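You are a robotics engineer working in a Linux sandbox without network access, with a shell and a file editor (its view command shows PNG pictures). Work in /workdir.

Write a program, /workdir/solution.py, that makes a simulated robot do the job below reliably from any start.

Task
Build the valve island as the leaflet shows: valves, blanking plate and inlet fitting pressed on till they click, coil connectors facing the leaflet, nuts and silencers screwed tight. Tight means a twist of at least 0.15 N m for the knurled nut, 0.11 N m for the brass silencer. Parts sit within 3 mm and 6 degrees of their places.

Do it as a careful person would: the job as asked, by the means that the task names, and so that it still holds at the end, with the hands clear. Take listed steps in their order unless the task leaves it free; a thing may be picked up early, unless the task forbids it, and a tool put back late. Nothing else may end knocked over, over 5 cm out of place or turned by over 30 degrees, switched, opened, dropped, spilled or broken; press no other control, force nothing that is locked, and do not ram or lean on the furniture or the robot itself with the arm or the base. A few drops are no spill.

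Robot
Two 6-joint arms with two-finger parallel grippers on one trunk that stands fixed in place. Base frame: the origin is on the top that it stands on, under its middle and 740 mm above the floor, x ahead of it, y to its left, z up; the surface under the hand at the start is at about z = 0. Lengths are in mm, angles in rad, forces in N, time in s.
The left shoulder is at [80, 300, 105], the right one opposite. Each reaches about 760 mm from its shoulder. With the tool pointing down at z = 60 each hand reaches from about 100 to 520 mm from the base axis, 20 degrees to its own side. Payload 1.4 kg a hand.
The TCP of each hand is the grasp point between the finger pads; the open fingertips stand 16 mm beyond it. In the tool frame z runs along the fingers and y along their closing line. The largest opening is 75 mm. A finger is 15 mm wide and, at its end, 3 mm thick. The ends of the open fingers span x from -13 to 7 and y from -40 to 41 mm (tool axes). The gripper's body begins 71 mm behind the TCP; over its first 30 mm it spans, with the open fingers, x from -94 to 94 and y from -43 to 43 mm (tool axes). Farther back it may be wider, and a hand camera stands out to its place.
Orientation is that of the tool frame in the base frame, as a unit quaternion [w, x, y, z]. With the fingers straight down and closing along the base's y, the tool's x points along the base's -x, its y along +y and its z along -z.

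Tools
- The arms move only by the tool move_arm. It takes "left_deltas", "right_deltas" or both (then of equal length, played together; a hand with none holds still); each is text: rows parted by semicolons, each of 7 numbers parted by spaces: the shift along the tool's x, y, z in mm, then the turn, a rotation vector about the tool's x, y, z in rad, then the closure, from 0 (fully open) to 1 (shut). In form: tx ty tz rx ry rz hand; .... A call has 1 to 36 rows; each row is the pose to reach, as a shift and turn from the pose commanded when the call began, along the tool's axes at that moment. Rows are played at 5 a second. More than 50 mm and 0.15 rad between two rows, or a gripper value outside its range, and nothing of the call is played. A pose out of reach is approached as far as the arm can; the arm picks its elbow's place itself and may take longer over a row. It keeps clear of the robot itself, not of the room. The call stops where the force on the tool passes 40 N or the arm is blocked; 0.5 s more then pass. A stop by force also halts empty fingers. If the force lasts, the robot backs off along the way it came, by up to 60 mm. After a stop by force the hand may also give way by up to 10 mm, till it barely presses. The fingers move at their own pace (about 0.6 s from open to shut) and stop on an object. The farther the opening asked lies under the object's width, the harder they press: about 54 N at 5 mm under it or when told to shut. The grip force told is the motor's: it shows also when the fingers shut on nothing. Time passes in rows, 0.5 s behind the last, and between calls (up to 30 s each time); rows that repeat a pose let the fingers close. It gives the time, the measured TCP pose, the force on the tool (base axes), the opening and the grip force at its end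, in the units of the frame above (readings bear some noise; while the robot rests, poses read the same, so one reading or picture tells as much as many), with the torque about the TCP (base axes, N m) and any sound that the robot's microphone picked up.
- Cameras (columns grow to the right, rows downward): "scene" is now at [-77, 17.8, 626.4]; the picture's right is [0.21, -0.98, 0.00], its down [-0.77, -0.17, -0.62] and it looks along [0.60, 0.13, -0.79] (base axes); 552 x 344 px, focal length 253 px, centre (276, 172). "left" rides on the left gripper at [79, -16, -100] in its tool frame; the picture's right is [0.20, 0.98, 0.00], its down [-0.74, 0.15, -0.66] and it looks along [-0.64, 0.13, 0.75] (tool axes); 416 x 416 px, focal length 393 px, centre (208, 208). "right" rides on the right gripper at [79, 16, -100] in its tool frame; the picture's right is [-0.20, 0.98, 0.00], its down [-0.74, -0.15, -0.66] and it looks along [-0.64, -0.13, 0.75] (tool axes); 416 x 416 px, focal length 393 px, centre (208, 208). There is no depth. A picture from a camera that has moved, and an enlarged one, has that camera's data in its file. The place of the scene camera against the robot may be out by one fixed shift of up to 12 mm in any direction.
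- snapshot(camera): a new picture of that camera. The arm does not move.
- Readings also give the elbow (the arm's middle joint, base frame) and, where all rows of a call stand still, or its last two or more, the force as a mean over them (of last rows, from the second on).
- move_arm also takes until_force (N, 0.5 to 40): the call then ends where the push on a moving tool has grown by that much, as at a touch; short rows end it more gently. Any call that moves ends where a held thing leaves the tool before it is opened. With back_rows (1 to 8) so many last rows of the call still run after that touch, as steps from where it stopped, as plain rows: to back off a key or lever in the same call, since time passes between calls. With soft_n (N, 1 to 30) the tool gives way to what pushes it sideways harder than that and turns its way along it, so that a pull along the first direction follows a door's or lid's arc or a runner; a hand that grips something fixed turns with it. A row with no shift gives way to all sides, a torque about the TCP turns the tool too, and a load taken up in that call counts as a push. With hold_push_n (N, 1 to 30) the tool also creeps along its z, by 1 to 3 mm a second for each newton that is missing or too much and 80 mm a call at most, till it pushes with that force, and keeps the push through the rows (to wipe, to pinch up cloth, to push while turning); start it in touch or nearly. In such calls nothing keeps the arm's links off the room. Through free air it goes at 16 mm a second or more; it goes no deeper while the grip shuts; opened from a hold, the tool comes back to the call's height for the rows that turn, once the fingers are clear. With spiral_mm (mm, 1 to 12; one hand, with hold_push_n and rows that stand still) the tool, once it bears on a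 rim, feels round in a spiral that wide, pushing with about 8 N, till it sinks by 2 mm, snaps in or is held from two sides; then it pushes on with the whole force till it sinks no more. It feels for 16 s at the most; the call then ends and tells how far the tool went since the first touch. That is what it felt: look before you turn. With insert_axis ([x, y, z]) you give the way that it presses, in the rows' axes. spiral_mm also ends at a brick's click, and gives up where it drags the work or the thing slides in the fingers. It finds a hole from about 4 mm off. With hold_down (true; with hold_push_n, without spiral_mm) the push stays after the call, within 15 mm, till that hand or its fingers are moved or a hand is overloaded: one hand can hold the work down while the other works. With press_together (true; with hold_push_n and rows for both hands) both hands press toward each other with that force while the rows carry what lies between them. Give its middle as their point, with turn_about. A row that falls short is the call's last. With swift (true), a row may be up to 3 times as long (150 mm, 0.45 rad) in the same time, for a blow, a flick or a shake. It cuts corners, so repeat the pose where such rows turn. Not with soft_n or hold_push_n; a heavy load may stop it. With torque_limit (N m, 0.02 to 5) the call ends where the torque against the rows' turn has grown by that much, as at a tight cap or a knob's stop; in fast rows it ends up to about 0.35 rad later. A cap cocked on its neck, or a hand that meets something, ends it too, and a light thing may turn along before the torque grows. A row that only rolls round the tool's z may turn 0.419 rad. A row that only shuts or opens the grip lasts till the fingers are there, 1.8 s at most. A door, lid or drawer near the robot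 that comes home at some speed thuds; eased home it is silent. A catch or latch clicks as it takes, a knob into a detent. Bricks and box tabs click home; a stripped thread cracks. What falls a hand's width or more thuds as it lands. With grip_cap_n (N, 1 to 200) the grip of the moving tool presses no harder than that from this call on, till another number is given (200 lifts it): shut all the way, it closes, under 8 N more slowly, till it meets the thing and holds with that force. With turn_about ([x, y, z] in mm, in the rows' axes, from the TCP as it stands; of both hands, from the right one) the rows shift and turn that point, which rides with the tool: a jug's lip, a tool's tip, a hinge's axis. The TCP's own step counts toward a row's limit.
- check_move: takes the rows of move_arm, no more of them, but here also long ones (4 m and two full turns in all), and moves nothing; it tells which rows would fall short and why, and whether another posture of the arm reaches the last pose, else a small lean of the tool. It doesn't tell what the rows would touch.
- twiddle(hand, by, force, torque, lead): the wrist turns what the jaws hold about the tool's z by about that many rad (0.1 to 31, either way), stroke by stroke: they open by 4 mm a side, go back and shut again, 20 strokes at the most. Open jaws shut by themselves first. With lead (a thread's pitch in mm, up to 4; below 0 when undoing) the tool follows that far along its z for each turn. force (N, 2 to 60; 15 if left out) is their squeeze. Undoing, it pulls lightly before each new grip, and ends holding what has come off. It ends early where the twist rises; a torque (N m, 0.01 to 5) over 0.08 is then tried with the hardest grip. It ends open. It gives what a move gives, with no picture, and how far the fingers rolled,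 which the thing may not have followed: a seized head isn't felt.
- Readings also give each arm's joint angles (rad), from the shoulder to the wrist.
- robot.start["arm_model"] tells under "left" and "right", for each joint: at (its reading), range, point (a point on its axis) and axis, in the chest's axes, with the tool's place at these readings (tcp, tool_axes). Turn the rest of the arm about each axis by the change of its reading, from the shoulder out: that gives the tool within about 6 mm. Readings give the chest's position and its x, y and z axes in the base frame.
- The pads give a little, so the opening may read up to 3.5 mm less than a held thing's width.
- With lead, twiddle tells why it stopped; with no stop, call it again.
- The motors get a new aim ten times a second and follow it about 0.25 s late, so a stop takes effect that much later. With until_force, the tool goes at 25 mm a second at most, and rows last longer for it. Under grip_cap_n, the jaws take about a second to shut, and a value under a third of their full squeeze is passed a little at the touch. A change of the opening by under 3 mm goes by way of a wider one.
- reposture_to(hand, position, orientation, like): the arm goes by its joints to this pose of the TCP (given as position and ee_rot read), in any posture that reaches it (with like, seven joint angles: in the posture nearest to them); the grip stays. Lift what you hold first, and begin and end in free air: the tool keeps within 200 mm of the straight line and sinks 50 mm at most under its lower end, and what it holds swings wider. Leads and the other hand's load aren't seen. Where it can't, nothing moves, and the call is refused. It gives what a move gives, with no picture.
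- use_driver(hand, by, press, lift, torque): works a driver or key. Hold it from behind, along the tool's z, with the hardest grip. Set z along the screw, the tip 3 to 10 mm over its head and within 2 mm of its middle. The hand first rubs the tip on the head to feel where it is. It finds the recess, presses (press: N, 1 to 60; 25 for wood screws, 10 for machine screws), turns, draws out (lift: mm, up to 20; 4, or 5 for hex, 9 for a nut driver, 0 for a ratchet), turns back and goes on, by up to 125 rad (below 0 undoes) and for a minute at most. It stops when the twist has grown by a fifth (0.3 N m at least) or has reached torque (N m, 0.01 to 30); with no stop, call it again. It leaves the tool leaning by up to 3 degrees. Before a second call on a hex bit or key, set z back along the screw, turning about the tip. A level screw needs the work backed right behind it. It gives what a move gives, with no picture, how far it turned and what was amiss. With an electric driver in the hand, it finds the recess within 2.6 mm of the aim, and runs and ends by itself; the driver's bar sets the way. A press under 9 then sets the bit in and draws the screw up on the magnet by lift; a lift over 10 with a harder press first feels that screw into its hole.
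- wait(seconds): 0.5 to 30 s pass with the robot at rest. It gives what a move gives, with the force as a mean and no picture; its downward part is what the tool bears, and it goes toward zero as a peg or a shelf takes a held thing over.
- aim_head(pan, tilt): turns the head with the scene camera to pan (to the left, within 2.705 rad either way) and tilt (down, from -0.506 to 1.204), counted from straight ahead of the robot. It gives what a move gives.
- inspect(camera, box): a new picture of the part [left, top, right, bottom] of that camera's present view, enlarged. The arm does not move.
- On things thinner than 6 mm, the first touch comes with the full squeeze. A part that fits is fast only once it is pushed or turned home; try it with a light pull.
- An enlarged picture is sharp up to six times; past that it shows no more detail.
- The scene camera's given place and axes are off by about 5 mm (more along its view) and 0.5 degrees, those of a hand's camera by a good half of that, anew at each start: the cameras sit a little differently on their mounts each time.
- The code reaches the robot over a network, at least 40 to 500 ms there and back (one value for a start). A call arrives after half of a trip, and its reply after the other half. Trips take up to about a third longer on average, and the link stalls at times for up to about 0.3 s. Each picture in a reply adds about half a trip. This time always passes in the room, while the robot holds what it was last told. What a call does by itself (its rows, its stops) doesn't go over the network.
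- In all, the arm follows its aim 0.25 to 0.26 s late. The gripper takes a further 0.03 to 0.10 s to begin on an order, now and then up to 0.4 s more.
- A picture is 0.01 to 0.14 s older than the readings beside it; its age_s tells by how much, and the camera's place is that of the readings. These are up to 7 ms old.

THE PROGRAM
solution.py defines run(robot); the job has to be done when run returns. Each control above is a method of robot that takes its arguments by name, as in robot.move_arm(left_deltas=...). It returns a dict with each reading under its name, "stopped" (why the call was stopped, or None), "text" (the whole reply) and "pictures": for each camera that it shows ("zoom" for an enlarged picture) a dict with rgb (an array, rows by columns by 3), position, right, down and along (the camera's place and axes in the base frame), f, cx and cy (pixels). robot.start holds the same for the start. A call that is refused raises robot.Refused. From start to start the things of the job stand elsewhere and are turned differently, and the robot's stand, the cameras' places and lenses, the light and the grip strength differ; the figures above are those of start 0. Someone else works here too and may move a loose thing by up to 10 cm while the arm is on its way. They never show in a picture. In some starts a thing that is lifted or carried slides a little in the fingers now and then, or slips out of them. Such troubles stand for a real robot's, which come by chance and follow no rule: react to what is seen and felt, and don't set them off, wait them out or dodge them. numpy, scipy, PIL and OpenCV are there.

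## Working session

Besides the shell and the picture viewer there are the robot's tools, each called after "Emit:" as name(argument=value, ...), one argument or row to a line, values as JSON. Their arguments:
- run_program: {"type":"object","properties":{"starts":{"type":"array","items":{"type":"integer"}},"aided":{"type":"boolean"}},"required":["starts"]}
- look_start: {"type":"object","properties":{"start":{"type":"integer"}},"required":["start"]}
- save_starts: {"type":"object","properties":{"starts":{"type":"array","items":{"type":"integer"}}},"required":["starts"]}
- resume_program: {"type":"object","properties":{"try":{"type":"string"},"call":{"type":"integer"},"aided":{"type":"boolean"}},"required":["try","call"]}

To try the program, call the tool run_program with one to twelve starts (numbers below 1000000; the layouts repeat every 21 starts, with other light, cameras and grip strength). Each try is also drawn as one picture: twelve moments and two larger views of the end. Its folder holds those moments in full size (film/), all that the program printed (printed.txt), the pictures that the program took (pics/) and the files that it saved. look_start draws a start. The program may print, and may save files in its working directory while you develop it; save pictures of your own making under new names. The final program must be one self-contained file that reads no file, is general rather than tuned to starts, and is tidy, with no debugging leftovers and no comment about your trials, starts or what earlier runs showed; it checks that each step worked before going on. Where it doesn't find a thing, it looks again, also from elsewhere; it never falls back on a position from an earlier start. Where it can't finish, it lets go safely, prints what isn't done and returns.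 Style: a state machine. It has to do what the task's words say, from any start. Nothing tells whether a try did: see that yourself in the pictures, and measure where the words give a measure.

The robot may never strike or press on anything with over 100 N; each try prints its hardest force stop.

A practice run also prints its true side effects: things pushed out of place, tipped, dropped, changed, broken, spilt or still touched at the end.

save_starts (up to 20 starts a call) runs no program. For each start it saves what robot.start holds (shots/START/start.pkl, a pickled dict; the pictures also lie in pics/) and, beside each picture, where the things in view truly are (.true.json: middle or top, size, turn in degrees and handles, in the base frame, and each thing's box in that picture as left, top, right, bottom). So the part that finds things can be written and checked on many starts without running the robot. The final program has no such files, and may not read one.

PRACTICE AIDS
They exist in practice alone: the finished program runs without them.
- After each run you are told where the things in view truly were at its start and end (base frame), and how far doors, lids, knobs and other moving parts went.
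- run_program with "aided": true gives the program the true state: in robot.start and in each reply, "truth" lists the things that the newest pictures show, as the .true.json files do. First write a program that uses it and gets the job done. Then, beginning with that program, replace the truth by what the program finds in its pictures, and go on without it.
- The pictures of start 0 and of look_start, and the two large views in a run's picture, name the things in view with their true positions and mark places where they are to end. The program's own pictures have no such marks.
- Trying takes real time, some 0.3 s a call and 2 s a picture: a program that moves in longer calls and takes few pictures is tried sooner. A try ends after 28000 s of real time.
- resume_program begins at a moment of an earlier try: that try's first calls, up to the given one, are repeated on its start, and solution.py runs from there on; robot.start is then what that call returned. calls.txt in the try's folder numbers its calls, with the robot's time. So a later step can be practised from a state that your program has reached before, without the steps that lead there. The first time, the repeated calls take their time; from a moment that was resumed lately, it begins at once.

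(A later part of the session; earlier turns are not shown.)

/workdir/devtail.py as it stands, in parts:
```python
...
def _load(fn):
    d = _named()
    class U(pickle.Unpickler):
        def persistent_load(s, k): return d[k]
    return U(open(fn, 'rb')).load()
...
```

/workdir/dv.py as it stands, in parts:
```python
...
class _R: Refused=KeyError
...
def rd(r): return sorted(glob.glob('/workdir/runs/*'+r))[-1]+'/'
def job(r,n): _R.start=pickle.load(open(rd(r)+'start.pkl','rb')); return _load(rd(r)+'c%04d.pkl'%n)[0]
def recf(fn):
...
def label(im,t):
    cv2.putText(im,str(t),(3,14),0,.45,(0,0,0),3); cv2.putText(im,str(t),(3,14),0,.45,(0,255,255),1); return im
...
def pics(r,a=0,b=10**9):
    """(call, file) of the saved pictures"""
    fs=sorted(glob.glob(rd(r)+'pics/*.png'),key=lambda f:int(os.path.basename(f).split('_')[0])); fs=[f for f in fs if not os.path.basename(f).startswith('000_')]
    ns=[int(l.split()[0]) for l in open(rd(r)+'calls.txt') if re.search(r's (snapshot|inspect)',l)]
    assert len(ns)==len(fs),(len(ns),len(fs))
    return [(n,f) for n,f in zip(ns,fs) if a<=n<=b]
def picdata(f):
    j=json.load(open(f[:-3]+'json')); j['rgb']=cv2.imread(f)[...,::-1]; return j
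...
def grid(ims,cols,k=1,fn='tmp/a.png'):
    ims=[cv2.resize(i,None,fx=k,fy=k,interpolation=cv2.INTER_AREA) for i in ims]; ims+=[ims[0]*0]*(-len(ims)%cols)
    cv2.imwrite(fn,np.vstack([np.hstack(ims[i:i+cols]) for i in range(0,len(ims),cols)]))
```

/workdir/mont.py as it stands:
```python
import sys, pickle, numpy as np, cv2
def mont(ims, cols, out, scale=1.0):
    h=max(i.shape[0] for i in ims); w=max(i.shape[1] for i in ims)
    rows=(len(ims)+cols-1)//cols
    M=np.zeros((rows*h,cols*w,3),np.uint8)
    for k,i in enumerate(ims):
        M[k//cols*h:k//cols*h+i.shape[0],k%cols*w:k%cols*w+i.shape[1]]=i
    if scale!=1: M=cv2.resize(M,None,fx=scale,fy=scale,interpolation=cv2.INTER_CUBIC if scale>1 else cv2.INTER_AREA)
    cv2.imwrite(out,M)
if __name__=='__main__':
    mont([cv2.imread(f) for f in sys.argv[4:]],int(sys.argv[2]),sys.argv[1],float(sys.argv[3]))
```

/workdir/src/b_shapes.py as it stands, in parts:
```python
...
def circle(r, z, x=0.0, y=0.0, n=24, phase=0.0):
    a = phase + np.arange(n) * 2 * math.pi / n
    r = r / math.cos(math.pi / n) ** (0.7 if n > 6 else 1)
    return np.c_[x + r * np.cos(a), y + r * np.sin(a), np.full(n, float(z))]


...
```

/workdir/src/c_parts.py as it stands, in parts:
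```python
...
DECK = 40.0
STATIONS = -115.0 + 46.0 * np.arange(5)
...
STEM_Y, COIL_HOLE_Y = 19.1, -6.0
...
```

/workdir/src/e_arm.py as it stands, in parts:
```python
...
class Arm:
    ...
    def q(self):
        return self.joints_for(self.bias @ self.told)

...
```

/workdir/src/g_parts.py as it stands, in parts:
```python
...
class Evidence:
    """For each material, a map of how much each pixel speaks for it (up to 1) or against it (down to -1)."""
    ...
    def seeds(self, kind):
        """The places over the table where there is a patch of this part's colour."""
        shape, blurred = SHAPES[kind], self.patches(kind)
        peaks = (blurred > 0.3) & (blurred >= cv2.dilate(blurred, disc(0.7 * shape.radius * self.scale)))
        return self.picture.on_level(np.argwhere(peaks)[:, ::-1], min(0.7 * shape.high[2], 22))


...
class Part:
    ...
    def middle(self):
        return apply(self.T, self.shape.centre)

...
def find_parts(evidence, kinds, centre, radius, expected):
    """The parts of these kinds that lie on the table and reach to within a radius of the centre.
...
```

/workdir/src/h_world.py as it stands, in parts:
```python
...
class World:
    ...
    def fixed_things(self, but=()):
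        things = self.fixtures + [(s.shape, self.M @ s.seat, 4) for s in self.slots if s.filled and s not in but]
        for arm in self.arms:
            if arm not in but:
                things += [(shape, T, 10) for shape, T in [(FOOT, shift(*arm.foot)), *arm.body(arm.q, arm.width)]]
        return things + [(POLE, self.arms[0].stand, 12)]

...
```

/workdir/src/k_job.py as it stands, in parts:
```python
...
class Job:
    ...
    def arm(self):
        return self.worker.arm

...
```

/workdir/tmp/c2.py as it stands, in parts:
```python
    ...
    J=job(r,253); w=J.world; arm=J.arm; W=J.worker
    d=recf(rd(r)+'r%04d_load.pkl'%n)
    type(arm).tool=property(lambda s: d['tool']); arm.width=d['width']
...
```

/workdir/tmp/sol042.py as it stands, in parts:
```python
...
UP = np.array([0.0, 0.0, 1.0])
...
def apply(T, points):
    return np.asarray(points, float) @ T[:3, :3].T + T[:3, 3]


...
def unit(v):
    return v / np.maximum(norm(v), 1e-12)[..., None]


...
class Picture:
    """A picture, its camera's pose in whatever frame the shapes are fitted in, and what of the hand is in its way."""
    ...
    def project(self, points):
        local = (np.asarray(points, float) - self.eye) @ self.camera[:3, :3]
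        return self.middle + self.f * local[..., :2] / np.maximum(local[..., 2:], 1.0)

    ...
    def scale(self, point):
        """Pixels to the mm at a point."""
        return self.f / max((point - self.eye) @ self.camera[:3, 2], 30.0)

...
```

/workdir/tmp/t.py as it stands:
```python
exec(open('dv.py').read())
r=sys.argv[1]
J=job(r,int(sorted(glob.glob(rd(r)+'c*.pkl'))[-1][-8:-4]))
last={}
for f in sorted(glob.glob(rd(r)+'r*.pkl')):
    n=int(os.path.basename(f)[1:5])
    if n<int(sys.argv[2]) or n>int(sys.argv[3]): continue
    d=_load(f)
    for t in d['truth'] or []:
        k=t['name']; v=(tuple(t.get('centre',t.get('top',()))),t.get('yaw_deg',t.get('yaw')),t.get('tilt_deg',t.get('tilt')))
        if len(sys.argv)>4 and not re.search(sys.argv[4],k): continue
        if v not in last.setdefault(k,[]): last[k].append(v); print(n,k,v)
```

```bash
cd /workdir; ./lf 046_start142 1470 2020 | sed -E 's/sight [0-9.]+ [0-9]+ \[[^]]*\];?//g; s/ on the coil on the/\//; s/ nut on the [a-z]* valve//' | cut -c1-190 | head -50;  cat > tmp/c3.py <<'E'
exec(open("dv.py").read())
r='046_start142'
P=np.array([435,652,8.]); ims=[]
for n,f in pics(r,951,2020):
    j=picdata(f); p=Picture(j); u=p.project(P[None])[0]
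    if (P-p.eye)@p.camera[:3,2]>0 and 0<u[0]<p.rgb.shape[1] and 0<u[1]<p.rgb.shape[0]:
        print(n,os.path.basename(f),u,p.scale(P)); im=cv2.resize(cv2.imread(f),(416,416)); cv2.circle(im,(int(u[0]*416/p.rgb.shape[1]),int(u[1]*416/p.rgb.shape[0])),30,(0,0,255)); ims.append(label(im,n))
grid(ims[:12],4)
E
./py tmp/c3.py
```

```text
== 1477 t2957 CHOOSE
 1477 t2957 VERIFY;island 0.82 523 [0.4 -0.4 0.5 0.0 -0.1 -0.2];seated 0.78 0.85 252 [0 0 -2.1 -1.9 -0.1 -3.1]
 1479 t2957 CHOOSE;TROUBLE the nut can't be got at
 1479 t2957 RECOVER
 1480 t2990 EXAMINE;stray nut 25 ((0.47 [205.5 254.7 83.1] 80.84) (0.40 [237.9 289.9 84.0] 72.51));examine nut ();stray nut 130 ((0.39 [206.3 264.4 64.8] 79.30) (0.34 [203.5 282.0 31.6] 77.6
 1529 t3111 SEARCH
 1608 t3214 PEER;peer (nut) [257.8 262.1 40.0] [30.0 10.0 40.0];stray nut 130 ((0.58 [265.9 329.8 52.5] 104.75));stray nut 25 ((0.39 [260.8 327.2 62.7] 88.18))
 1632 t3271 PEER;peer (nut) [95.0 339.4 0.0] [90.0 -160.0 0.0];stray nut 130 ()
 1644 t3300 PEER;peer (nut) [349.5 354.2 40.0] [-100.0 10.0 40.0];stray nut 130 ((0.74 [334.0 325.7 103.7] 1.32) (0.56 [288.6 334.9 73.2] 91.54) (0.12 [332.6 315.4 47;stray nut 25 ();stray n
 1680 t3375 PEER;peer (nut) [166.1 184.0 40.0] [150.0 0.0 40.0];stray nut 130 ((0.51 [203.2 259.2 71.9] 82.47) (0.22 [127.9 188.5 35.6] 81.37) (0.21 [167.0 227.0 42;stray nut 25 ((0.42 [206.
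 1704 t3436 PEER;peer (nut) [214.5 587.2 0.0] [-170.0 -250.0 0.0]
 1707 t3449 PEER;peer (nut) [420.5 269.6 0.0] [-90.0 120.0 0.0];stray nut 130 ((0.69 [332.7 325.7 106.7] 2.18) (0.59 [318.5 303.9 62.9] 115.65) (0.52 [330.3 295.7 9;stray nut 25 ((0.40 [295.
 1755 t3551 PEER;peer (nut) [67.0 226.1 0.0] [190.0 -100.0 0.0];stray nut 130 ((0.39 [156.1 138.0 11.1] 105.45) (0.29 [149.9 192.4 52.7] 112.23) (0.10 [129.1 193.2 ;stray nut 25 ((0.32 [157.
 1779 t3601 PEER;peer (nut) [405.9 425.1 40.0] [-190.0 0 40.0];stray nut 130 ((0.70 [366.5 357.9 103.7] 2.44) (0.55 [331.5 393.2 79.7] 89.93) (0.28 [369.8 431.1 35;stray nut 25 ();stray nut 
 1815 t3679 PEER;peer (nut) [689.4 199.6 0.0] [-230.0 360.0 0.0];stray nut 130 ((0.42 [787.0 145.8 11.8] 46.78) (0.32 [810.8 168.4 11.9] 42.65));stray nut 25 ((0.33 [790.4 136.6 13.5] 84.82)
 1851 t3772 PEER;peer (nut) [82.7 -311.2 0.0] [560.0 290.0 0.0];stray nut 130 ((0.41 [213.5 -437.2 9.4] 36.88) (0.12 [138.9 -304.4 130.4] 33.34));stray nut 25 ((0.30 [236.2 -425.5 7.3] 24.12
 1875 t3837 PEER;peer (nut) [397.6 828.1 0.0] [-470.0 -290.0 0.0]
 1879 t3854 PEER;peer (nut) [61.2 -219.3 0.0] [510.0 210.0 0.0];stray nut 130 ((0.41 [5.4 -253.8 101.2] 150.65) (0.26 [17.1 -236.6 112.4] 153.26));stray nut 25 ((0.27 [9.0 -253.5 128.1] 42.6
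 1907 t3935 PEER;peer (nut) [66.7 339.3 0.0] [110.0 -180.0 0.0];stray nut 130 ((0.40 [-45.4 494.5 16.2] 123.75));stray nut 25 ((0.09 [-41.0 509.3 6.0] 66.86))
 1932 t3990 PEER;peer (nut) [257.8 262.1 40.0] [30.0 10.0 40.0];stray nut 130 ((0.55 [266.6 330.4 52.0] 104.57) (00 [186.4 271.1 10.1] 102.93) (-0.13 [229.6 311.5 1
 1944 t4023 PEER;peer (nut) [111.3 -424.3 0.0] [620.0 390.0 0.0]
 1946 t4037 CALIBRATE;swaying 8.52;finger fit (0.70 0.69);fingers [-4.8 2.5 -3.5 0 0 0.0];finger fit (0.88 0.88);fingers [0.4 0.8 -0.1 0.0 0 0];errors [-0.1 0.5 0.5 0.0 1.0 -1.0] [-7.0 -2.5 
 1968 t4067 PEER;peer (nut) [111.3 -424.3 0.0] [620.0 390.0 0.0]
 1974 t4094 PEER;peer (nut) [67.0 226.1 0.0] [190.0 -100.0 0.0];stray nut 130 ((0.40 [7.7 251.7 123.9] 149.43));stray nut 25 ((0.20 [-13.8 285.0 140.5] 93.70) (0.14 [1.1 264.1 124.3] 135.30)
 2000 t4164 PEER;peer (nut) [476.9 312.2 0.0] [-160.0 130.0 0.0];stray nut 130 ()
 2014 t4204 PEER;stopped by hook;
961 1021_scene.png [310.93 144.64] 0.24420815048321978
963 1023_zoom.png [390.34  45.01] 1.1719779374981034
966 1026_scene.png [352.34  22.91] 0.28984724098603787
968 1028_zoom.png [163.35   4.9 ] 1.0593922624429988
971 1031_scene.png [286.   193.98] 0.24063819230583464
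972 1032_zoom.png [373.35 209.89] 1.4269874524385517
973 1033_zoom.png [ 68.48 195.35] 1.44363101617152
980 1040_scene.png [ 47.53 184.29] 0.32076921888103194
983 1043_scene.png [125.38  47.96] 0.3037796403848138
986 1046_scene.png [292.85 221.19] 0.24394708479068267
997 1057_scene.png [195.14 238.93] 0.25792585603635887
1006 1066_scene.png [311.3  145.01] 0.24420652683637314
1008 1068_zoom.png [392.08  46.77] 1.171970145463813
1011 1071_scene.png [352.03  23.04] 0.2897192888994575
1013 1073_zoom.png [162.21   5.38] 1.0589245973031634
1016 1076_scene.png [285.78 194.66] 0.24065869669514683
1017 1077_zoom.png [373.18 211.42] 1.443754025624405
1019 1079_scene.png [115.32 151.68] 0.28406666388542945
1024 1084_scene.png [44.12 94.39] 0.33242617352510484
1027 1087_scene.png [295.36 222.82] 0.24438708909621706
1037 1097_scene.png [195.09 238.96] 0.25794851610966363
1045 1105_left.png [ 33.97 307.74] 0.9637250104769394
1055 1115_left.png [388.61 392.79] 0.9384599941319126
1073 1133_left.png [223.07 324.93] 0.7399748136200123
1093 1154_left.png [166.61 358.04] 0.7503222574280836
1100 1161_left.png [238.55 399.38] 0.6650448059252837
1106 1167_left.png [ 37.72 378.42] 0.7118278457546147
1109 1170_left.png [ 79.7  398.21] 0.6764973554616297
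1118 1179_left.png [313.5  405.16] 0.6708672118761634
1122 1183_left.png [155.27 338.34] 0.6613873065387672
1124 1185_left.png [155.2  338.24] 0.6613078162970047
1179 1241_left.png [271.96 295.99] 0.9521583583346004
1239 1303_left.png [145.2  300.38] 0.9106612028596862
1252 1316_left.png [270.19 298.65] 0.9524403133662009
1304 1369_left.png [257.43 328.57] 0.8921205418302725
1359 1425_left.png [146.31 323.86] 0.8554551848736989
1371 1437_left.png [257.64 323.63] 0.8869342457516715
1399 1465_left.png [271.44 346.73] 0.7523070406482752
1401 1467_left.png [271.43 346.82] 0.7524075826820291
1408 1474_left.png [275.3  345.91] 0.7540072456807
1478 1546_left.png [199.1  359.78] 0.7495970716970006
1493 1561_left.png [161.02 353.87] 0.6831170816826222
1507 1575_left.png [161.06 352.66] 0.6829917902987727
1516 1584_left.png [192.6  340.43] 0.6479568500573362
1528 1597_left.png [352.29 369.24] 0.7591600027939197
1533 1602_scene.png [236.16 143.76] 0.24484416456041005
1536 1605_scene.png [167.98  31.34] 0.2945180523189472
1541 1610_zoom.png [69.97 87.24] 1.120963109793605
1543 1612_zoom.png [304.35  24.91] 1.0623990014074167
1545 1614_scene.png [178.08 184.31] 0.25682636214915444
1551 1620_scene.png [531.22 113.04] 0.34394398362042483
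1557 1626_scene.png [260.34 197.  ] 0.24105459246799077
1558 1627_zoom.png [ 72.91 210.  ] 1.4294567105429967
1559 1628_zoom.png [375.41 204.1 ] 1.4294567105429967
1571 1640_scene.png [260.93 225.16] 0.24445537646247262
1578 1647_scene.png [212.   89.9] 0.26067114779753003
1584 1653_zoom.png [66.22 63.  ] 1.1989370371321553
1586 1655_zoom.png [332.02  25.49] 1.1328302330797557
1593 1662_scene.png [302.95 201.57] 0.24236293665393005
1594 1663_zoom.png [367.07 213.4 ] 1.4372152077246638
1605 1674_scene.png [260.79 225.09] 0.24443339962025987
1611 1680_left.png [347.84 342.28] 0.6990536384270366
1614 1683_left.png [346.83 357.65] 0.7441935650314631
1623 1692_left.png [225.4 330.7] 0.7470712323284421
1656 1725_left.png [131.9  388.14] 0.9624286258375945
1667 1736_left.png [185.12 279.03] 0.7101683842409773
1671 1740_left.png [239.14 309.17] 0.7427002859814625
1695 1765_left.png [ 18.   295.39] 0.706370790535953
1699 1769_left.png [359.1  320.34] 0.6840464202668028
1703 1773_left.png [ 18.37 300.02] 0.7066357350633832
1719 1789_left.png [277.82 398.77] 0.8169118752692031
1730 1800_left.png [174.3 330.6] 0.740194059467743
1742 1812_left.png [200.3  309.95] 0.7001707522362947
1754 1824_left.png [182.83 277.48] 0.7080587253724202
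1782 1853_left.png [377.15 213.89] 0.9949370182103335
1791 1862_left.png [152.67 325.71] 1.0455542381413412
1802 1873_left.png [184.42 261.95] 0.7531262787535298
1806 1877_left.png [354.61 220.95] 0.8742512405610188
1814 1885_left.png [113.08 244.29] 0.8295825931735836
1935 2008_left.png [344.35 339.32] 0.697375662265782
1938 2011_left.png [347.21 358.98] 0.7469441261415435
1955 2028_right.png [208.32 358.95] 0.5940125068928137
1956 2029_right.png [208.41 358.92] 0.5940342548162829
1959 2032_right.png [263.27 166.24] 0.557022503546167
1960 2033_right.png [263.28 166.22] 0.5570269484811662
1963 2036_right.png [ 59.72 178.39] 0.5979776057514429
1964 2037_right.png [ 59.72 178.36] 0.5979762236236521
1977 2050_right.png [ 45.6  347.15] 0.5881535763426763
1980 2053_right.png [ 52.44 335.29] 0.5668276318623438
1983 2056_right.png [405.62 303.79] 0.5750589829713689
1994 2067_right.png [292.38 280.03] 0.5062451833441678
2014 2087_left.png [289.23 380.15] 0.8667709574380302
```

View /workdir/tmp/a.png

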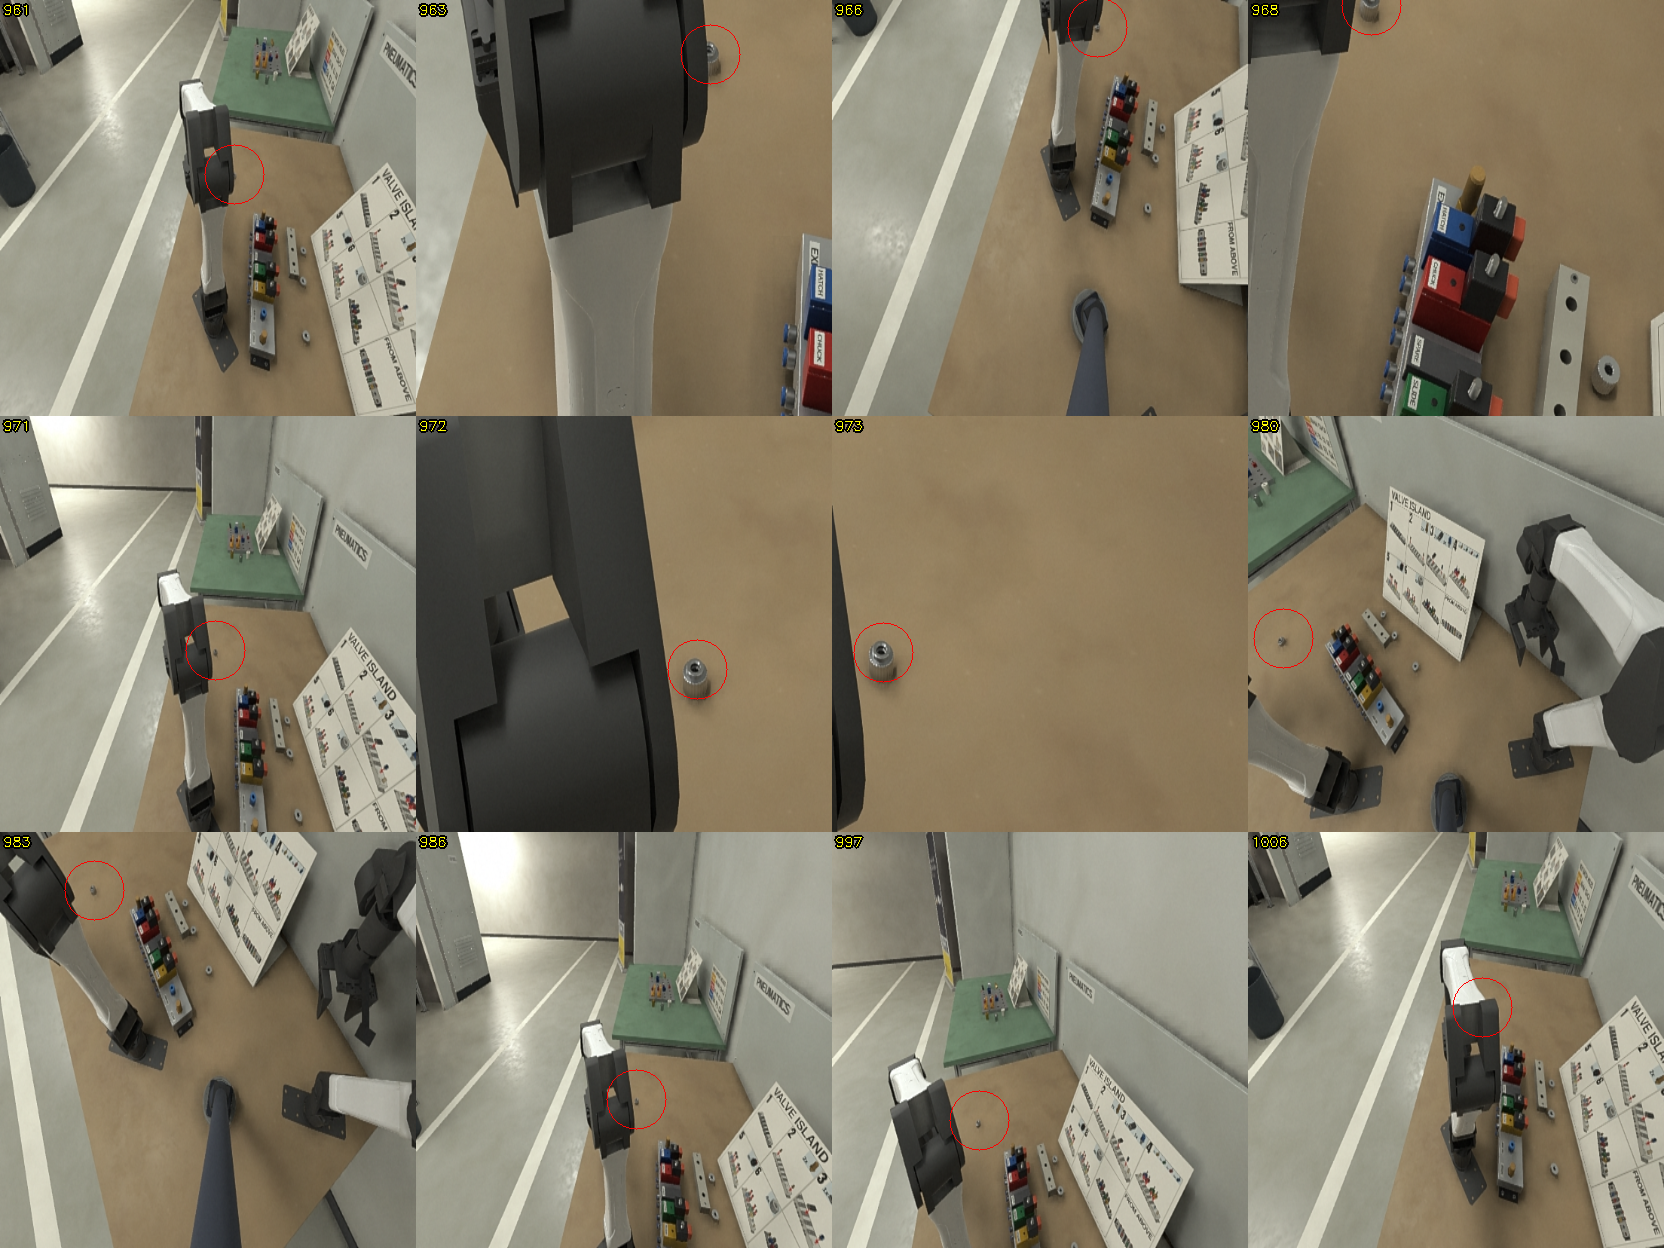

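```bash
cd /workdir; sed -n '/^class Head/,/^def /p' src/f_see.py; grep -n "swung_out\|drawn_in" src/e_arm.py; cat > tmp/c4.py <<'E'
exec(open("dv.py").read())
r='046_start142'
J=job(r,957); w=J.world; head=J.head; arm=J.arm
P=np.array([435,652,8.]); ims=[]
for n,post in ((972,arm.swung_out),(973,arm.swung_out),(1017,arm.drawn_in),(1558,arm.swung_out),(1594,arm.drawn_in)):
    (_,f),=pics(r,n,n); j=picdata(f); p=Picture(j); p.camera=head.correction@p.camera
    type(arm).q=property(lambda s: post if s is arm else s.home)
    for known in (w.fixed_things([head]),[]):
        ev=Evidence(p,head.table,P,known)
        found=find_parts(ev,['nut'],P,100,[]) 
        print(n,len(known),ev.seeds('nut')[:3].round().tolist(),[(round(x.quality,2),x.middle.round().tolist(),round(x.T[2,2])) for x in found])
        if known:
            ims.append(cv2.resize(np.uint8(np.dstack([ev.table,ev.covered,ev.for_['steel']])*255),(416,416))); ims.append(cv2.resize(cv2.imread(f),(416,416)))
grid(ims,4,.8)
E
./py tmp/c4.py
```

```text
class Head:
    """The scene camera."""

    def __init__(self, robot):
        self.robot, self.whole = robot, Picture(robot.start["pictures"]["scene"])
        self.correction, self.table = pose(), None

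    def placed(self, data):
        picture = Picture(data)
        picture.camera = self.correction @ picture.camera
        return picture

    def face(self, point):
        way = point - self.whole.eye
        self.robot.aim_head(pan=float(np.clip(math.atan2(way[1], way[0]), -2.0, 2.0)),
                            tilt=min(math.atan2(-way[2], norm(way[:2])), 1.2))
        self.whole = self.placed(self.robot.snapshot(camera="scene")["pictures"]["scene"])
        return self.whole

    def picture(self, points, margin):
        """A picture enlarged round these points; the head turns if they are not all in view."""
        points = np.atleast_2d(points)
        if not self.whole.shows(self.whole.project(points), margin * self.whole.scale(points.mean(0))).all():
            self.face(points.mean(0))
        reply = self.robot.inspect(camera="scene", box=zoom_box(self.whole, points, margin))
        return self.placed(reply["pictures"]["zoom"])
62:        self.swung_out, self.drawn_in = self.parking(-self.sign * 70 * DEG, 262), self.parking(self.q[0], 142)
63:        self.home = self.drawn_in
972 31 [[435.0, 645.0, 11.0]] []
972 0 [] [(np.float64(0.26), [425.0, 645.0, 8.0], 1)]
973 31 [[436.0, 645.0, 11.0]] []
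973 0 [] [(np.float64(0.32), [425.0, 646.0, 8.0], 1)]
1017 31 [] []
1017 0 [[309.0, 917.0, 11.0], [200.0, 753.0, 11.0], [204.0, 714.0, 11.0]] [(np.float64(0.65), [426.0, 646.0, 8.0], 1)]
1558 31 [] [(np.float64(0.29), [425.0, 647.0, 8.0], 1)]
1558 0 [] [(np.float64(0.22), [427.0, 649.0, 8.0], -1)]
1594 31 [] []
1594 0 [[199.0, 748.0, 11.0], [182.0, 697.0, 11.0], [173.0, 680.0, 11.0]] [(np.float64(0.29), [427.0, 645.0, 8.0], 1)]
```

View /workdir/tmp/a.png

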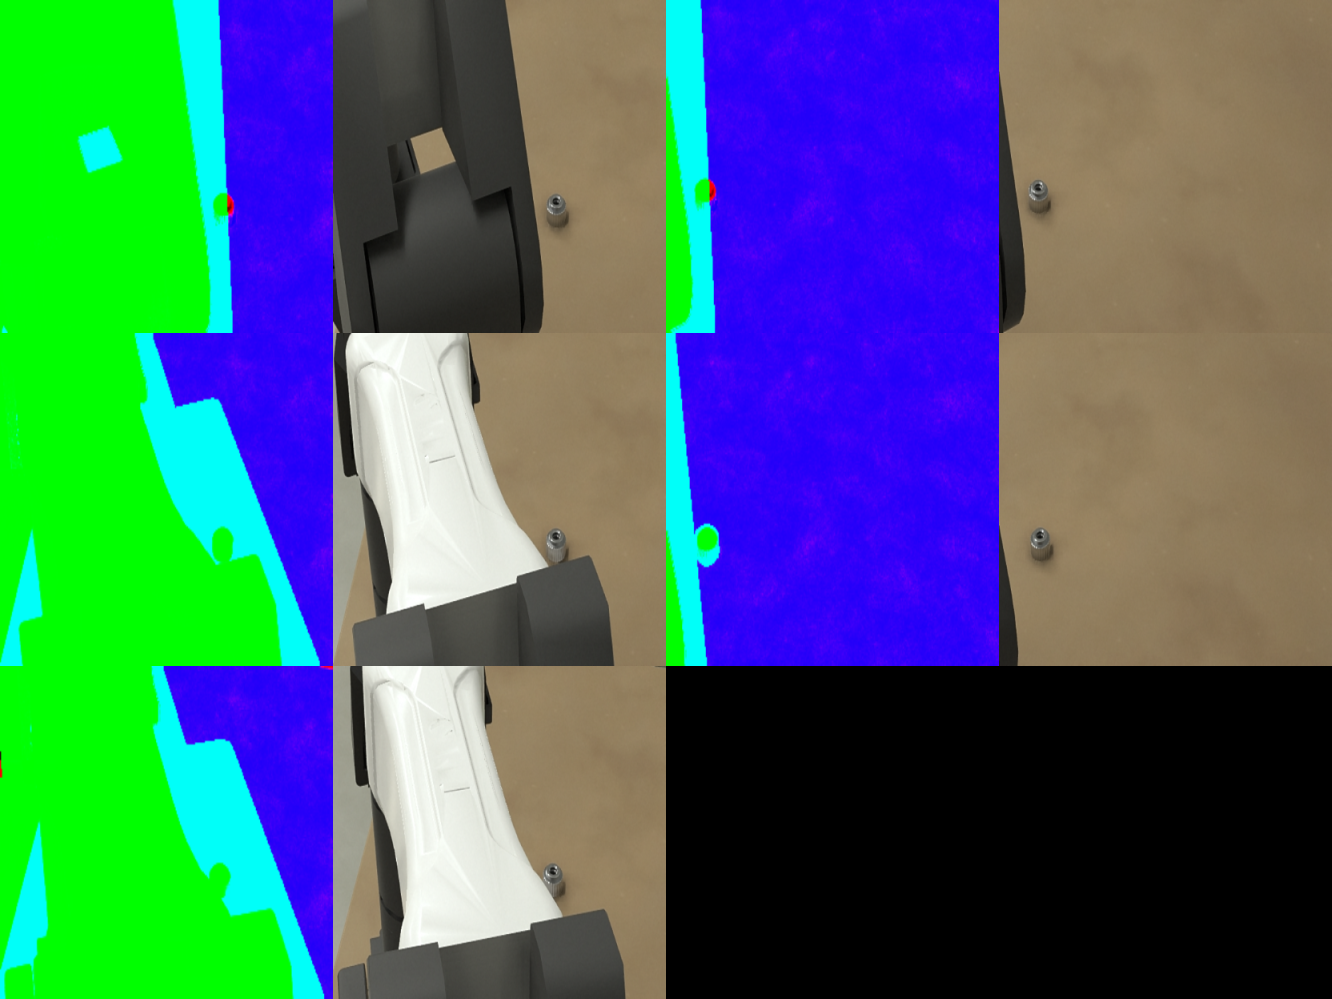

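```bash
cd /workdir; ./lf 046_start211 1077 1120 | tr ';' '\n' | cut -c1-120; ls runs/046_start211 | grep -E "^o1(0[89]|1[012])" | tr '\n' ' '; ./raw 046_start211 1090 1121 | cut -c1-200 | head -40
```

```text
== 1077 t1841 INSERT nut on the red valve
sight 0.90 229 [-0.8 -1.4 -2.0 0.1 0.6 0.2]
load 0.95 [0.1 0.0 0 -0.1 0.0 -0.2] 21.40
island 0.89 235 [1.7 1.4 1.6 -0.1 -0.3 -0.1]
settled True [-0.2 0.0 1.3 0.2 0.2 -0.1]
load 0.95 [0 0.0 0 -0.1 0 -0.1] 21.40
island 0.90 224 [1.6 1.1 1.4 0.0 -0.4 -0.2]
settled False [-0.6 -0.5 8.0 -0.4 -0.7 0.1]
load 0.97 [-0.1 0.0 0.1 0.0 -0.1 -0.1] 21.40
island 0.91 225 [1.3 1.3 1.2 -0.1 -0.3 -0.1]
settled True [-0.3 -0.2 1.2 0.4 0.4 0.0]
dipped 0.44 [-0.5 -0.3 9.6 0.2 0.1 0.0]
dipped 0.64
 1116 t1890 SEAT nut on the red valve
first stroke 157.50 8.45

o1081_sight.jpg o1082_load.jpg o1083_island.jpg o1092_load.jpg o1093_island.jpg o1106_load.jpg o1107_island.jpg o1122_island.jpg o1123_seated.jpg o1124_island.jpg o1125_seated.jpg o1128_sight.jpg o1129_island.jpg #1090 2 t 1859.9 F (-0.6 0.3 0.8) M (-0.03 0.02 -0.02) w 21.4 54.9 (403.3 172.6 138.0)
#1091 2 t 1861.2 F (0.9 -0.2 -0.4) M (0.0 0.0 0.01) w 21.4 55.7 (403.6 173.3 138.2)
settled True [-0.2 0.0 1.3 0.2 0.2 -0.1]
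load 0.95 [-0.0 0.0 -0.0 -0.1 -0.0 -0.1] 21.4
island 0.9 224 [1.6 1.1 1.4 0.0 -0.4 -0.2]
#1094 2 t 1863.5 F (-0.2 0.0 1.2) M (0.02 0.0 0.03) w 21.4 55.0 (403.5 171.9 137.8)
#1095 2 t 1864.8 F (0.0 -0.5 0.8) M (0.0 0.0 0.02) w 21.4 55.2 (403.5 172.3 137.7)
#1096 2 t 1866.0 F (0.4 -0.6 -0.1) M (-0.02 0.04 -0.02) w 21.4 55.2 (403.6 172.0 136.9)
#1097 2 t 1867.2 F (0.9 -1.4 0.2) M (0.0 0.01 0.01) w 21.4 54.7 (403.4 172.1 136.9)
#1098 2 t 1868.5 F (0.5 -0.5 0.6) M (0.0 0.02 -0.01) w 21.4 54.5 (403.4 172.2 136.9)
#1099 2 t 1869.7 F (1.4 -0.6 -0.1) M (-0.01 -0.02 0.03) w 21.4 55.4 (403.2 171.5 136.8)
#1100 2 t 1870.9 F (2.0 0.1 0.3) M (-0.01 0.0 0.01) w 21.4 54.7 (403.7 172.0 137.0)
#1101 2 t 1872.1 F (0.2 0.0 0.1) M (-0.02 -0.03 0.01) w 21.4 54.9 (402.8 173.5 134.6)
#1102 2 t 1873.3 F (0.9 -0.3 0.0) M (-0.01 -0.02 0.01) w 21.4 54.8 (404.4 172.8 134.9)
#1103 2 t 1874.5 F (-0.1 1.3 0.4) M (-0.01 0.0 -0.04) w 21.4 54.9 (403.9 171.9 134.7)
#1104 2 t 1875.7 F (1.6 -0.2 -0.4) M (-0.03 0.0 -0.01) w 21.4 55.1 (403.8 171.9 134.8)
#1105 2 t 1876.9 F (-1.0 0.9 0.0) M (0.0 -0.03 -0.01) w 21.4 55.1 (402.9 172.3 143.5)
settled False [-0.6 -0.5 8.0 -0.4 -0.7 0.1]
load 0.97 [-0.1 0.0 0.1 0.0 -0.1 -0.1] 21.4
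island 0.91 225 [1.3 1.3 1.2 -0.1 -0.3 -0.1]
#1108 4 t 1879.7 F (0.3 -0.2 0.9) M (0.0 0.02 0.0) w 21.4 54.3 (403.3 172.3 140.2)
#1109 4 t 1881.4 F (0.4 0.3 1.4) M (-0.01 -0.03 0.03) w 21.4 54.7 (402.4 173.0 138.2)
#1110 2 t 1882.6 F (0.2 0.3 0.4) M (-0.01 -0.02 -0.01) w 21.4 54.8 (402.4 172.9 136.6)
#1111 2 t 1883.9 F (1.1 -0.5 -0.3) M (-0.01 0.03 -0.01) w 21.4 54.9 (402.6 172.5 136.9)
#1112 2 t 1885.2 F (0.4 -0.1 -0.1) M (0.02 0.03 0.03) w 21.4 54.8 (402.8 173.0 135.7)
#1113 2 t 1886.3 F (1.1 -1.2 0.3) M (0.01 0.01 0.0) w 21.4 55.0 (402.8 172.8 136.1)
#1114 2 t 1887.5 F (2.2 -0.9 -0.2) M (0.01 0.01 -0.01) w 21.4 55.3 (403.1 172.9 136.2)
settled True [-0.3 -0.2 1.2 0.4 0.4 0.0]
#1115 5 t 1889.4 F (-0.8 -0.1 0.2) M (-0.01 0.0 0.0) w 21.4 55.0 (403.3 172.7 130.9)
dipped 0.44 [-0.5 -0.3 9.6 0.2 0.1 0.0]
#1116 3 t 1890.8 F (0.2 -0.5 -0.1) M (0.0 -0.02 0.0) w 21.4 55.0 (403.2 172.7 130.7)
dipped 0.64
== 1116 t1890 SEAT nut on the coil on the red valve | cpu 169 MB 231
#1117 4 t 1892.4 F (0.9 -0.7 2.9) M (0.0 0.03 -0.02) w 21.4 54.5 (402.5 172.7 130.2)
#1118 2 t 1893.7 F (-0.2 0.2 0.6) M (-0.01 -0.03 -0.02) w 21.7 28.9 (402.6 172.8 130.6)
#1119 13 t 1897.1 F (1.9 -0.8 2.4) M (-0.02 -0.01 0.01) w 21.7 29.4 (416.8 188.8 128.7)
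first stroke 157.5 8.45
#1120 3 t 1898.7 F (1.3 0.3 0.2) M (-0.01 -0.01 0.03) w 40.7 0.1 (416.2 189.0 128.6)
#1121 6 t 1900.7 F (1.4 -0.1 0.6) M (0.0 0.03 0.03) w 40.7 0.0 (415.4 189.5 158.5)
== 1121 t1900 CHOOSE nut on the coil on the red valve | cpu 170 MB 231
```

```bash
cd /workdir; cat > tmp/c5.py <<'E'
import glob,re,numpy as np
rows=[]
for f in sorted(glob.glob('runs/04[1-6]_*/log.txt')):
    t=open(f).read()
    for m in re.finditer(r"dipped (-?[\d.]+)[^\n]*\n== (\d+) t\d+ SEAT nut on the coil on the (\w+).*?first stroke ([\d.]+) (-?[\d.]+).*?VERIFY nut(.*?)\n==",t,re.S):
        s=re.findall(r"seated ([\d.]+) [\d.]+ \d+ \[\S+ \S+ (\S+)",m[6])
        rows.append((float(m[1]),float(m[5]),float(m[4]),f[5:17],m[2],m[3],s[-1] if s else None,'TROUBLE' in m[6]))
print(len(rows))
a=np.array([r[:2] for r in rows]); print(np.percentile(a,[0,2,5,25,50,75,95,98,100],axis=0).T.round(2))
for r in sorted(rows)[:10]: print(r)
print()
for r in sorted(rows,key=lambda r:-r[1])[:10]: print(r)
print([r for r in rows if r[-1]])
E
./py tmp/c5.py; ./py tmp/t.py 046_start211 960 1130 'red valve' | cut -c1-100;  d=runs/046_start211; python3 mont.py tmp/a.png 3 1.2 $d/o1106_load.jpg $d/o1107_island.jpg $d/o1122_island.jpg
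```

```text
162
[[ 0.64  0.84  0.99  1.67  2.24  2.86  3.43  3.56  3.99]
 [ 4.74  5.21  5.42  6.57  7.32  7.82  8.62  8.91 10.19]]
(0.64, 8.45, 157.5, '046_start211', '1116', 'red', ('0.40', '-4.2'), True)
(0.74, 6.4, 180.0, '046_start223', '1277', 'green', ('0.92', '7.1'), False)
(0.75, 8.05, 150.0, '046_start229', '1411', 'yellow', ('0.78', '5.7'), False)
(0.84, 6.44, 90.0, '046_start223', '1448', 'yellow', ('0.88', '7.8'), False)
(0.86, 7.04, 157.5, '046_start211', '986', 'blue', ('0.95', '7.0'), False)
(0.93, 8.64, 157.5, '046_start212', '1062', 'blue', ('0.87', '6.9'), False)
(0.97, 8.89, 142.5, '042_start140', '1108', 'blue', ('0.95', '8.2'), False)
(0.98, 8.64, 150.0, '045_start128', '1353', 'yellow', ('0.85', '7.8'), False)
(0.99, 8.28, 142.5, '046_start212', '1323', 'green', ('0.96', '7.8'), False)
(1.02, 8.45, 180.0, '045_start207', '1047', 'blue', ('0.94', '7.9'), False)

(1.62, 10.19, 45.0, '042_start137', '965', 'blue', ('0.87', '7.9'), False)
(2.46, 9.46, 187.5, '042_start140', '1540', 'yellow', ('0.15', '6.1'), True)
(1.32, 9.15, 165.0, '042_start132', '1326', 'green', ('0.38', '-11.1'), False)
(1.27, 8.92, 150.0, '044_start157', '1097', 'green', ('0.82', '6.7'), False)
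(0.97, 8.89, 142.5, '042_start140', '1108', 'blue', ('0.95', '8.2'), False)
(1.37, 8.86, 165.0, '042_start127', '1407', 'yellow', ('0.92', '8.4'), False)
(0.98, 8.64, 150.0, '045_start128', '1353', 'yellow', ('0.85', '7.8'), False)
(0.93, 8.64, 157.5, '046_start212', '1062', 'blue', ('0.87', '6.9'), False)
(1.21, 8.62, 157.5, '044_start147', '1429', 'green', ('0.85', '7.9'), False)
(2.18, 8.61, 150.0, '046_start207', '1616', 'yellow', ('0.69', '6.8'), False)
[(2.46, 9.46, 187.5, '042_start140', '1540', 'yellow', ('0.15', '6.1'), True), (0.64, 8.45, 157.5, '046_start211', '1116', 'red', ('0.40', '-4.2'), True)]
966 red valve ((395.0, 197.0, 73.0), -135.0, 0)
```

View /workdir/tmp/a.png

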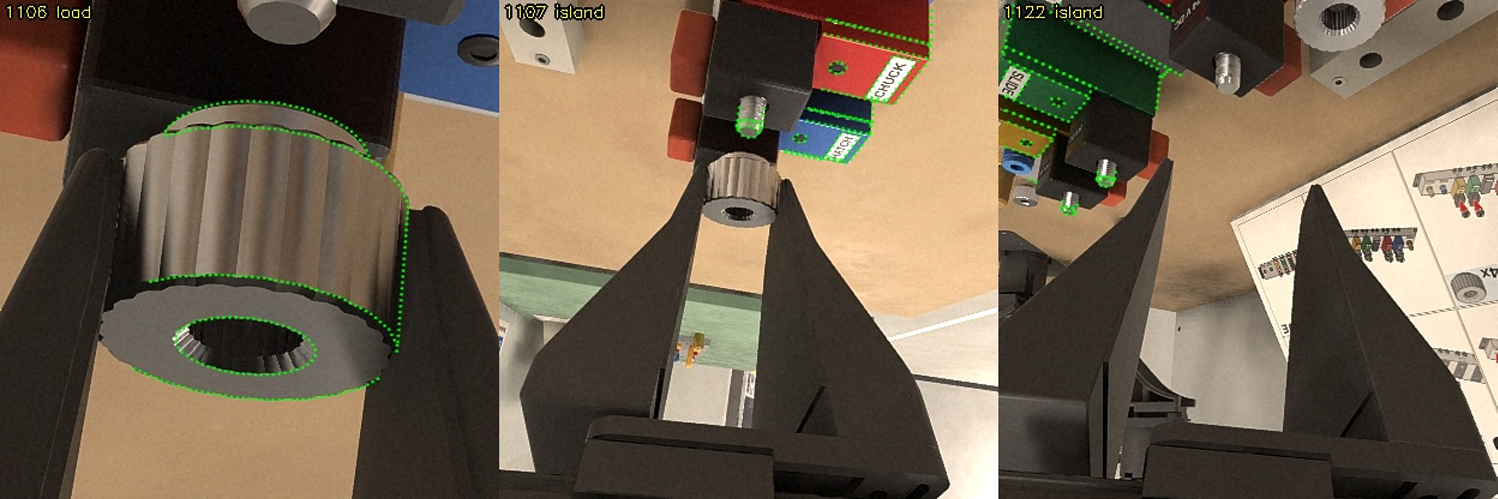

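```bash
cd /workdir; cat tmp/t.py; sed -n '/== 1077 /,/== 1116 /p' runs/046_start211/log.txt | grep -v "^#" | cut -c1-200 | head -12; grep -n "truth" devtail.py | cut -c1-220
```

```text
exec(open('dv.py').read())
r=sys.argv[1]
J=job(r,int(sorted(glob.glob(rd(r)+'c*.pkl'))[-1][-8:-4]))
last={}
for f in sorted(glob.glob(rd(r)+'r*.pkl')):
    n=int(os.path.basename(f)[1:5])
    if n<int(sys.argv[2]) or n>int(sys.argv[3]): continue
    d=_load(f)
    for t in d['truth'] or []:
        k=t['name']; v=(tuple(t.get('centre',t.get('top',()))),t.get('yaw_deg',t.get('yaw')),t.get('tilt_deg',t.get('tilt')))
        if len(sys.argv)>4 and not re.search(sys.argv[4],k): continue
        if v not in last.setdefault(k,[]): last[k].append(v); print(n,k,v)
== 1077 t1841 INSERT nut on the coil on the red valve | cpu 168 MB 231
   #1078 check_move 7 t None F None M None w None None None
  !1078 every row is in reach
   #1079 move_arm 21 t 1847.30 F (-0.60 0.30 0.30) M (-0.04 0.01 0.01) w 21.40 55.40 (400.60 170.30 160.20)
   #1080 move_arm 5 t 1849.10 F (0.50 -0.50 0.90) M (-0.01 0.01 0.04) w 21.40 55.10 (401.00 171.90 141.90)
sight 0.90 229 [-0.8 -1.4 -2.0 0.1 0.6 0.2]
load 0.95 [0.1 0.0 -0.0 -0.1 0.0 -0.2] 21.40
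island 0.89 235 [1.7 1.4 1.6 -0.1 -0.3 -0.1]
   #1084 move_arm 4 t 1852.70 F (0.40 0.10 0.10) M (0.03 0.03 -0.01) w 21.40 54.90 (401.80 173.70 138.90)
   #1085 move_arm 2 t 1853.90 F (-0.30 -0.10 -0.10) M (0.02 0.02 -0.01) w 21.40 54.80 (403.20 172.90 138.80)
   #1086 move_arm 2 t 1855.10 F (1.10 -0.60 0.80) M (0.02 0.01 0.03) w 21.40 54.90 (403.40 173.00 138.90)
   #1087 move_arm 2 t 1856.30 F (1.10 -0.30 -0.50) M (0.02 0.02 -0.04) w 21.40 54.50 (403.40 173.00 138.00)
18:        _dump({'pics': [_pd(p) for p in pic], 'args': covers, 'poses': [T for _, T in items], 'truth': _S.get('truth'), 'M': _S['job'].world.M}, 's%04d.pkl' % _S['n'])
30:           'tool': _S['job'].arm.tool, 'width': _S['job'].arm.width, 'truth': _S.get('truth')}, 'r%04d_%s.pkl' % (_S['n'], name))
54:            if r.get('truth'): _S['truth'] = r['truth']
```

```bash
cd /workdir; cat > tmp/c6.py <<'E'
exec(open("dv.py").read())
rows=[]
for f in sorted(glob.glob('runs/04[2-6]_*/log.txt')):
    t=open(f).read(); r=f.split('/')[1]
    try: _R.start=pickle.load(open(rd(r)+'start.pkl','rb'))
    except Exception: continue
    for m in re.finditer(r"== (\d+) t\d+ INSERT nut on the coil on the (\w+)(?:(?!\n==).)*?dipped (-?[\d.]+)[^\n]*\n== (\d+) t\d+ SEAT",t,re.S):
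        a,b=int(m[1]),int(m[4])
        isl=[n for n in range(a,b) if os.path.exists(rd(r)+'r%04d_island.pkl'%n) and os.path.exists(rd(r)+'r%04d_load.pkl'%(n-1))]
        if not isl: continue
        n=isl[-1]; I=_load(rd(r)+'r%04d_island.pkl'%n); L=_load(rd(r)+'r%04d_load.pkl'%(n-1))
        if not I['truth']: continue
        M=I['poses'][0]; x=STATIONS[['blue','red','plate','green','yellow'].index(m[2])]
        stem=apply(M,[x,STEM_Y,DECK+64]); nut=apply(L['poses'][0],[0,0,8])
        v=[q for q in I['truth'] if q['name']==m[2]+' valve']; ns=[np.array(q['centre']) for q in I['truth'] if 'nut' in q['name'] and q['centre'][2]>113]
        if not v or not ns: continue
        tstem=np.array(v[0]['centre'])*[1,1,0]+M[:3,1]*[1,1,0]*STEM_Y+[0,0,104.2]
        e=(nut-stem)-(ns[0]-tstem); ray=nut-I['camera'][:3,3]; h=unit(ray*[1,1,0])
        rows.append((math.degrees(math.acos(-unit(ray)[2])),e@h,e@np.cross(UP,h),e[2],float(m[3]),r,b))
A=np.array([r[:5] for r in rows]); print(len(A))
for lo in range(0,80,10):
    s=A[(A[:,0]>=lo)&(A[:,0]<lo+10)]
    if len(s): print(lo,len(s),s.mean(0),s.std(0))
for r in sorted(rows,key=lambda r:-math.hypot(r[1],r[2]))[:8]: print(np.round(r[:5],1),r[5:])
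print([ (np.round(r[:5],1),r[5:]) for r in rows if r[6] in (1116,1540)])
E
./py tmp/c6.py
```

```text
162
10 3 [17.4   0.14 -0.2   0.99  1.98] [1.61 0.57 0.22 0.91 0.44]
20 1 [26.29  0.68  0.19  0.64  2.29] [0. 0. 0. 0. 0.]
30 19 [37.35 -0.61  0.07  0.13  2.37] [2.17 0.69 0.66 0.61 0.58]
40 53 [46.13 -0.88  0.04  0.77  1.99] [2.6  0.65 0.46 0.59 0.65]
50 20 [54.8   0.42  0.18 -0.3   2.65] [1.4  0.69 0.43 0.73 0.76]
60 44 [65.07  0.86  0.1  -0.2   2.31] [1.24 1.06 0.48 0.67 0.86]
70 13 [75.02 -1.18 -0.17  0.55  2.24] [1.45 2.56 0.52 0.95 0.76]
[75.4 -6.  -0.1  2.6  1.2] ('044_start147', 1429)
[78.  -5.2 -0.7  1.2  1.4] ('042_start127', 1407)
[87.4 -5.   0.2  1.4  1.8] ('045_start194', 1484)
[87.7 -4.7  0.2  0.3  0.8] ('046_start223', 1448)
[86.2 -4.1  0.8  1.1  1.8] ('045_start193', 1108)
[75.  -4.   0.2  1.5  1.1] ('045_start7', 1274)
[76.7 -3.  -0.3  1.2  2.1] ('044_start181', 1349)
[75.4 -2.8 -0.2  1.1  1.2] ('044_start147', 1552)
[(array([53.6,  1.4, -0.1, -1.1,  2.5]), ('042_start140', 1540)), (array([64.4,  1.4,  0.4, -0.6,  0.6]), ('046_start211', 1116))]
```

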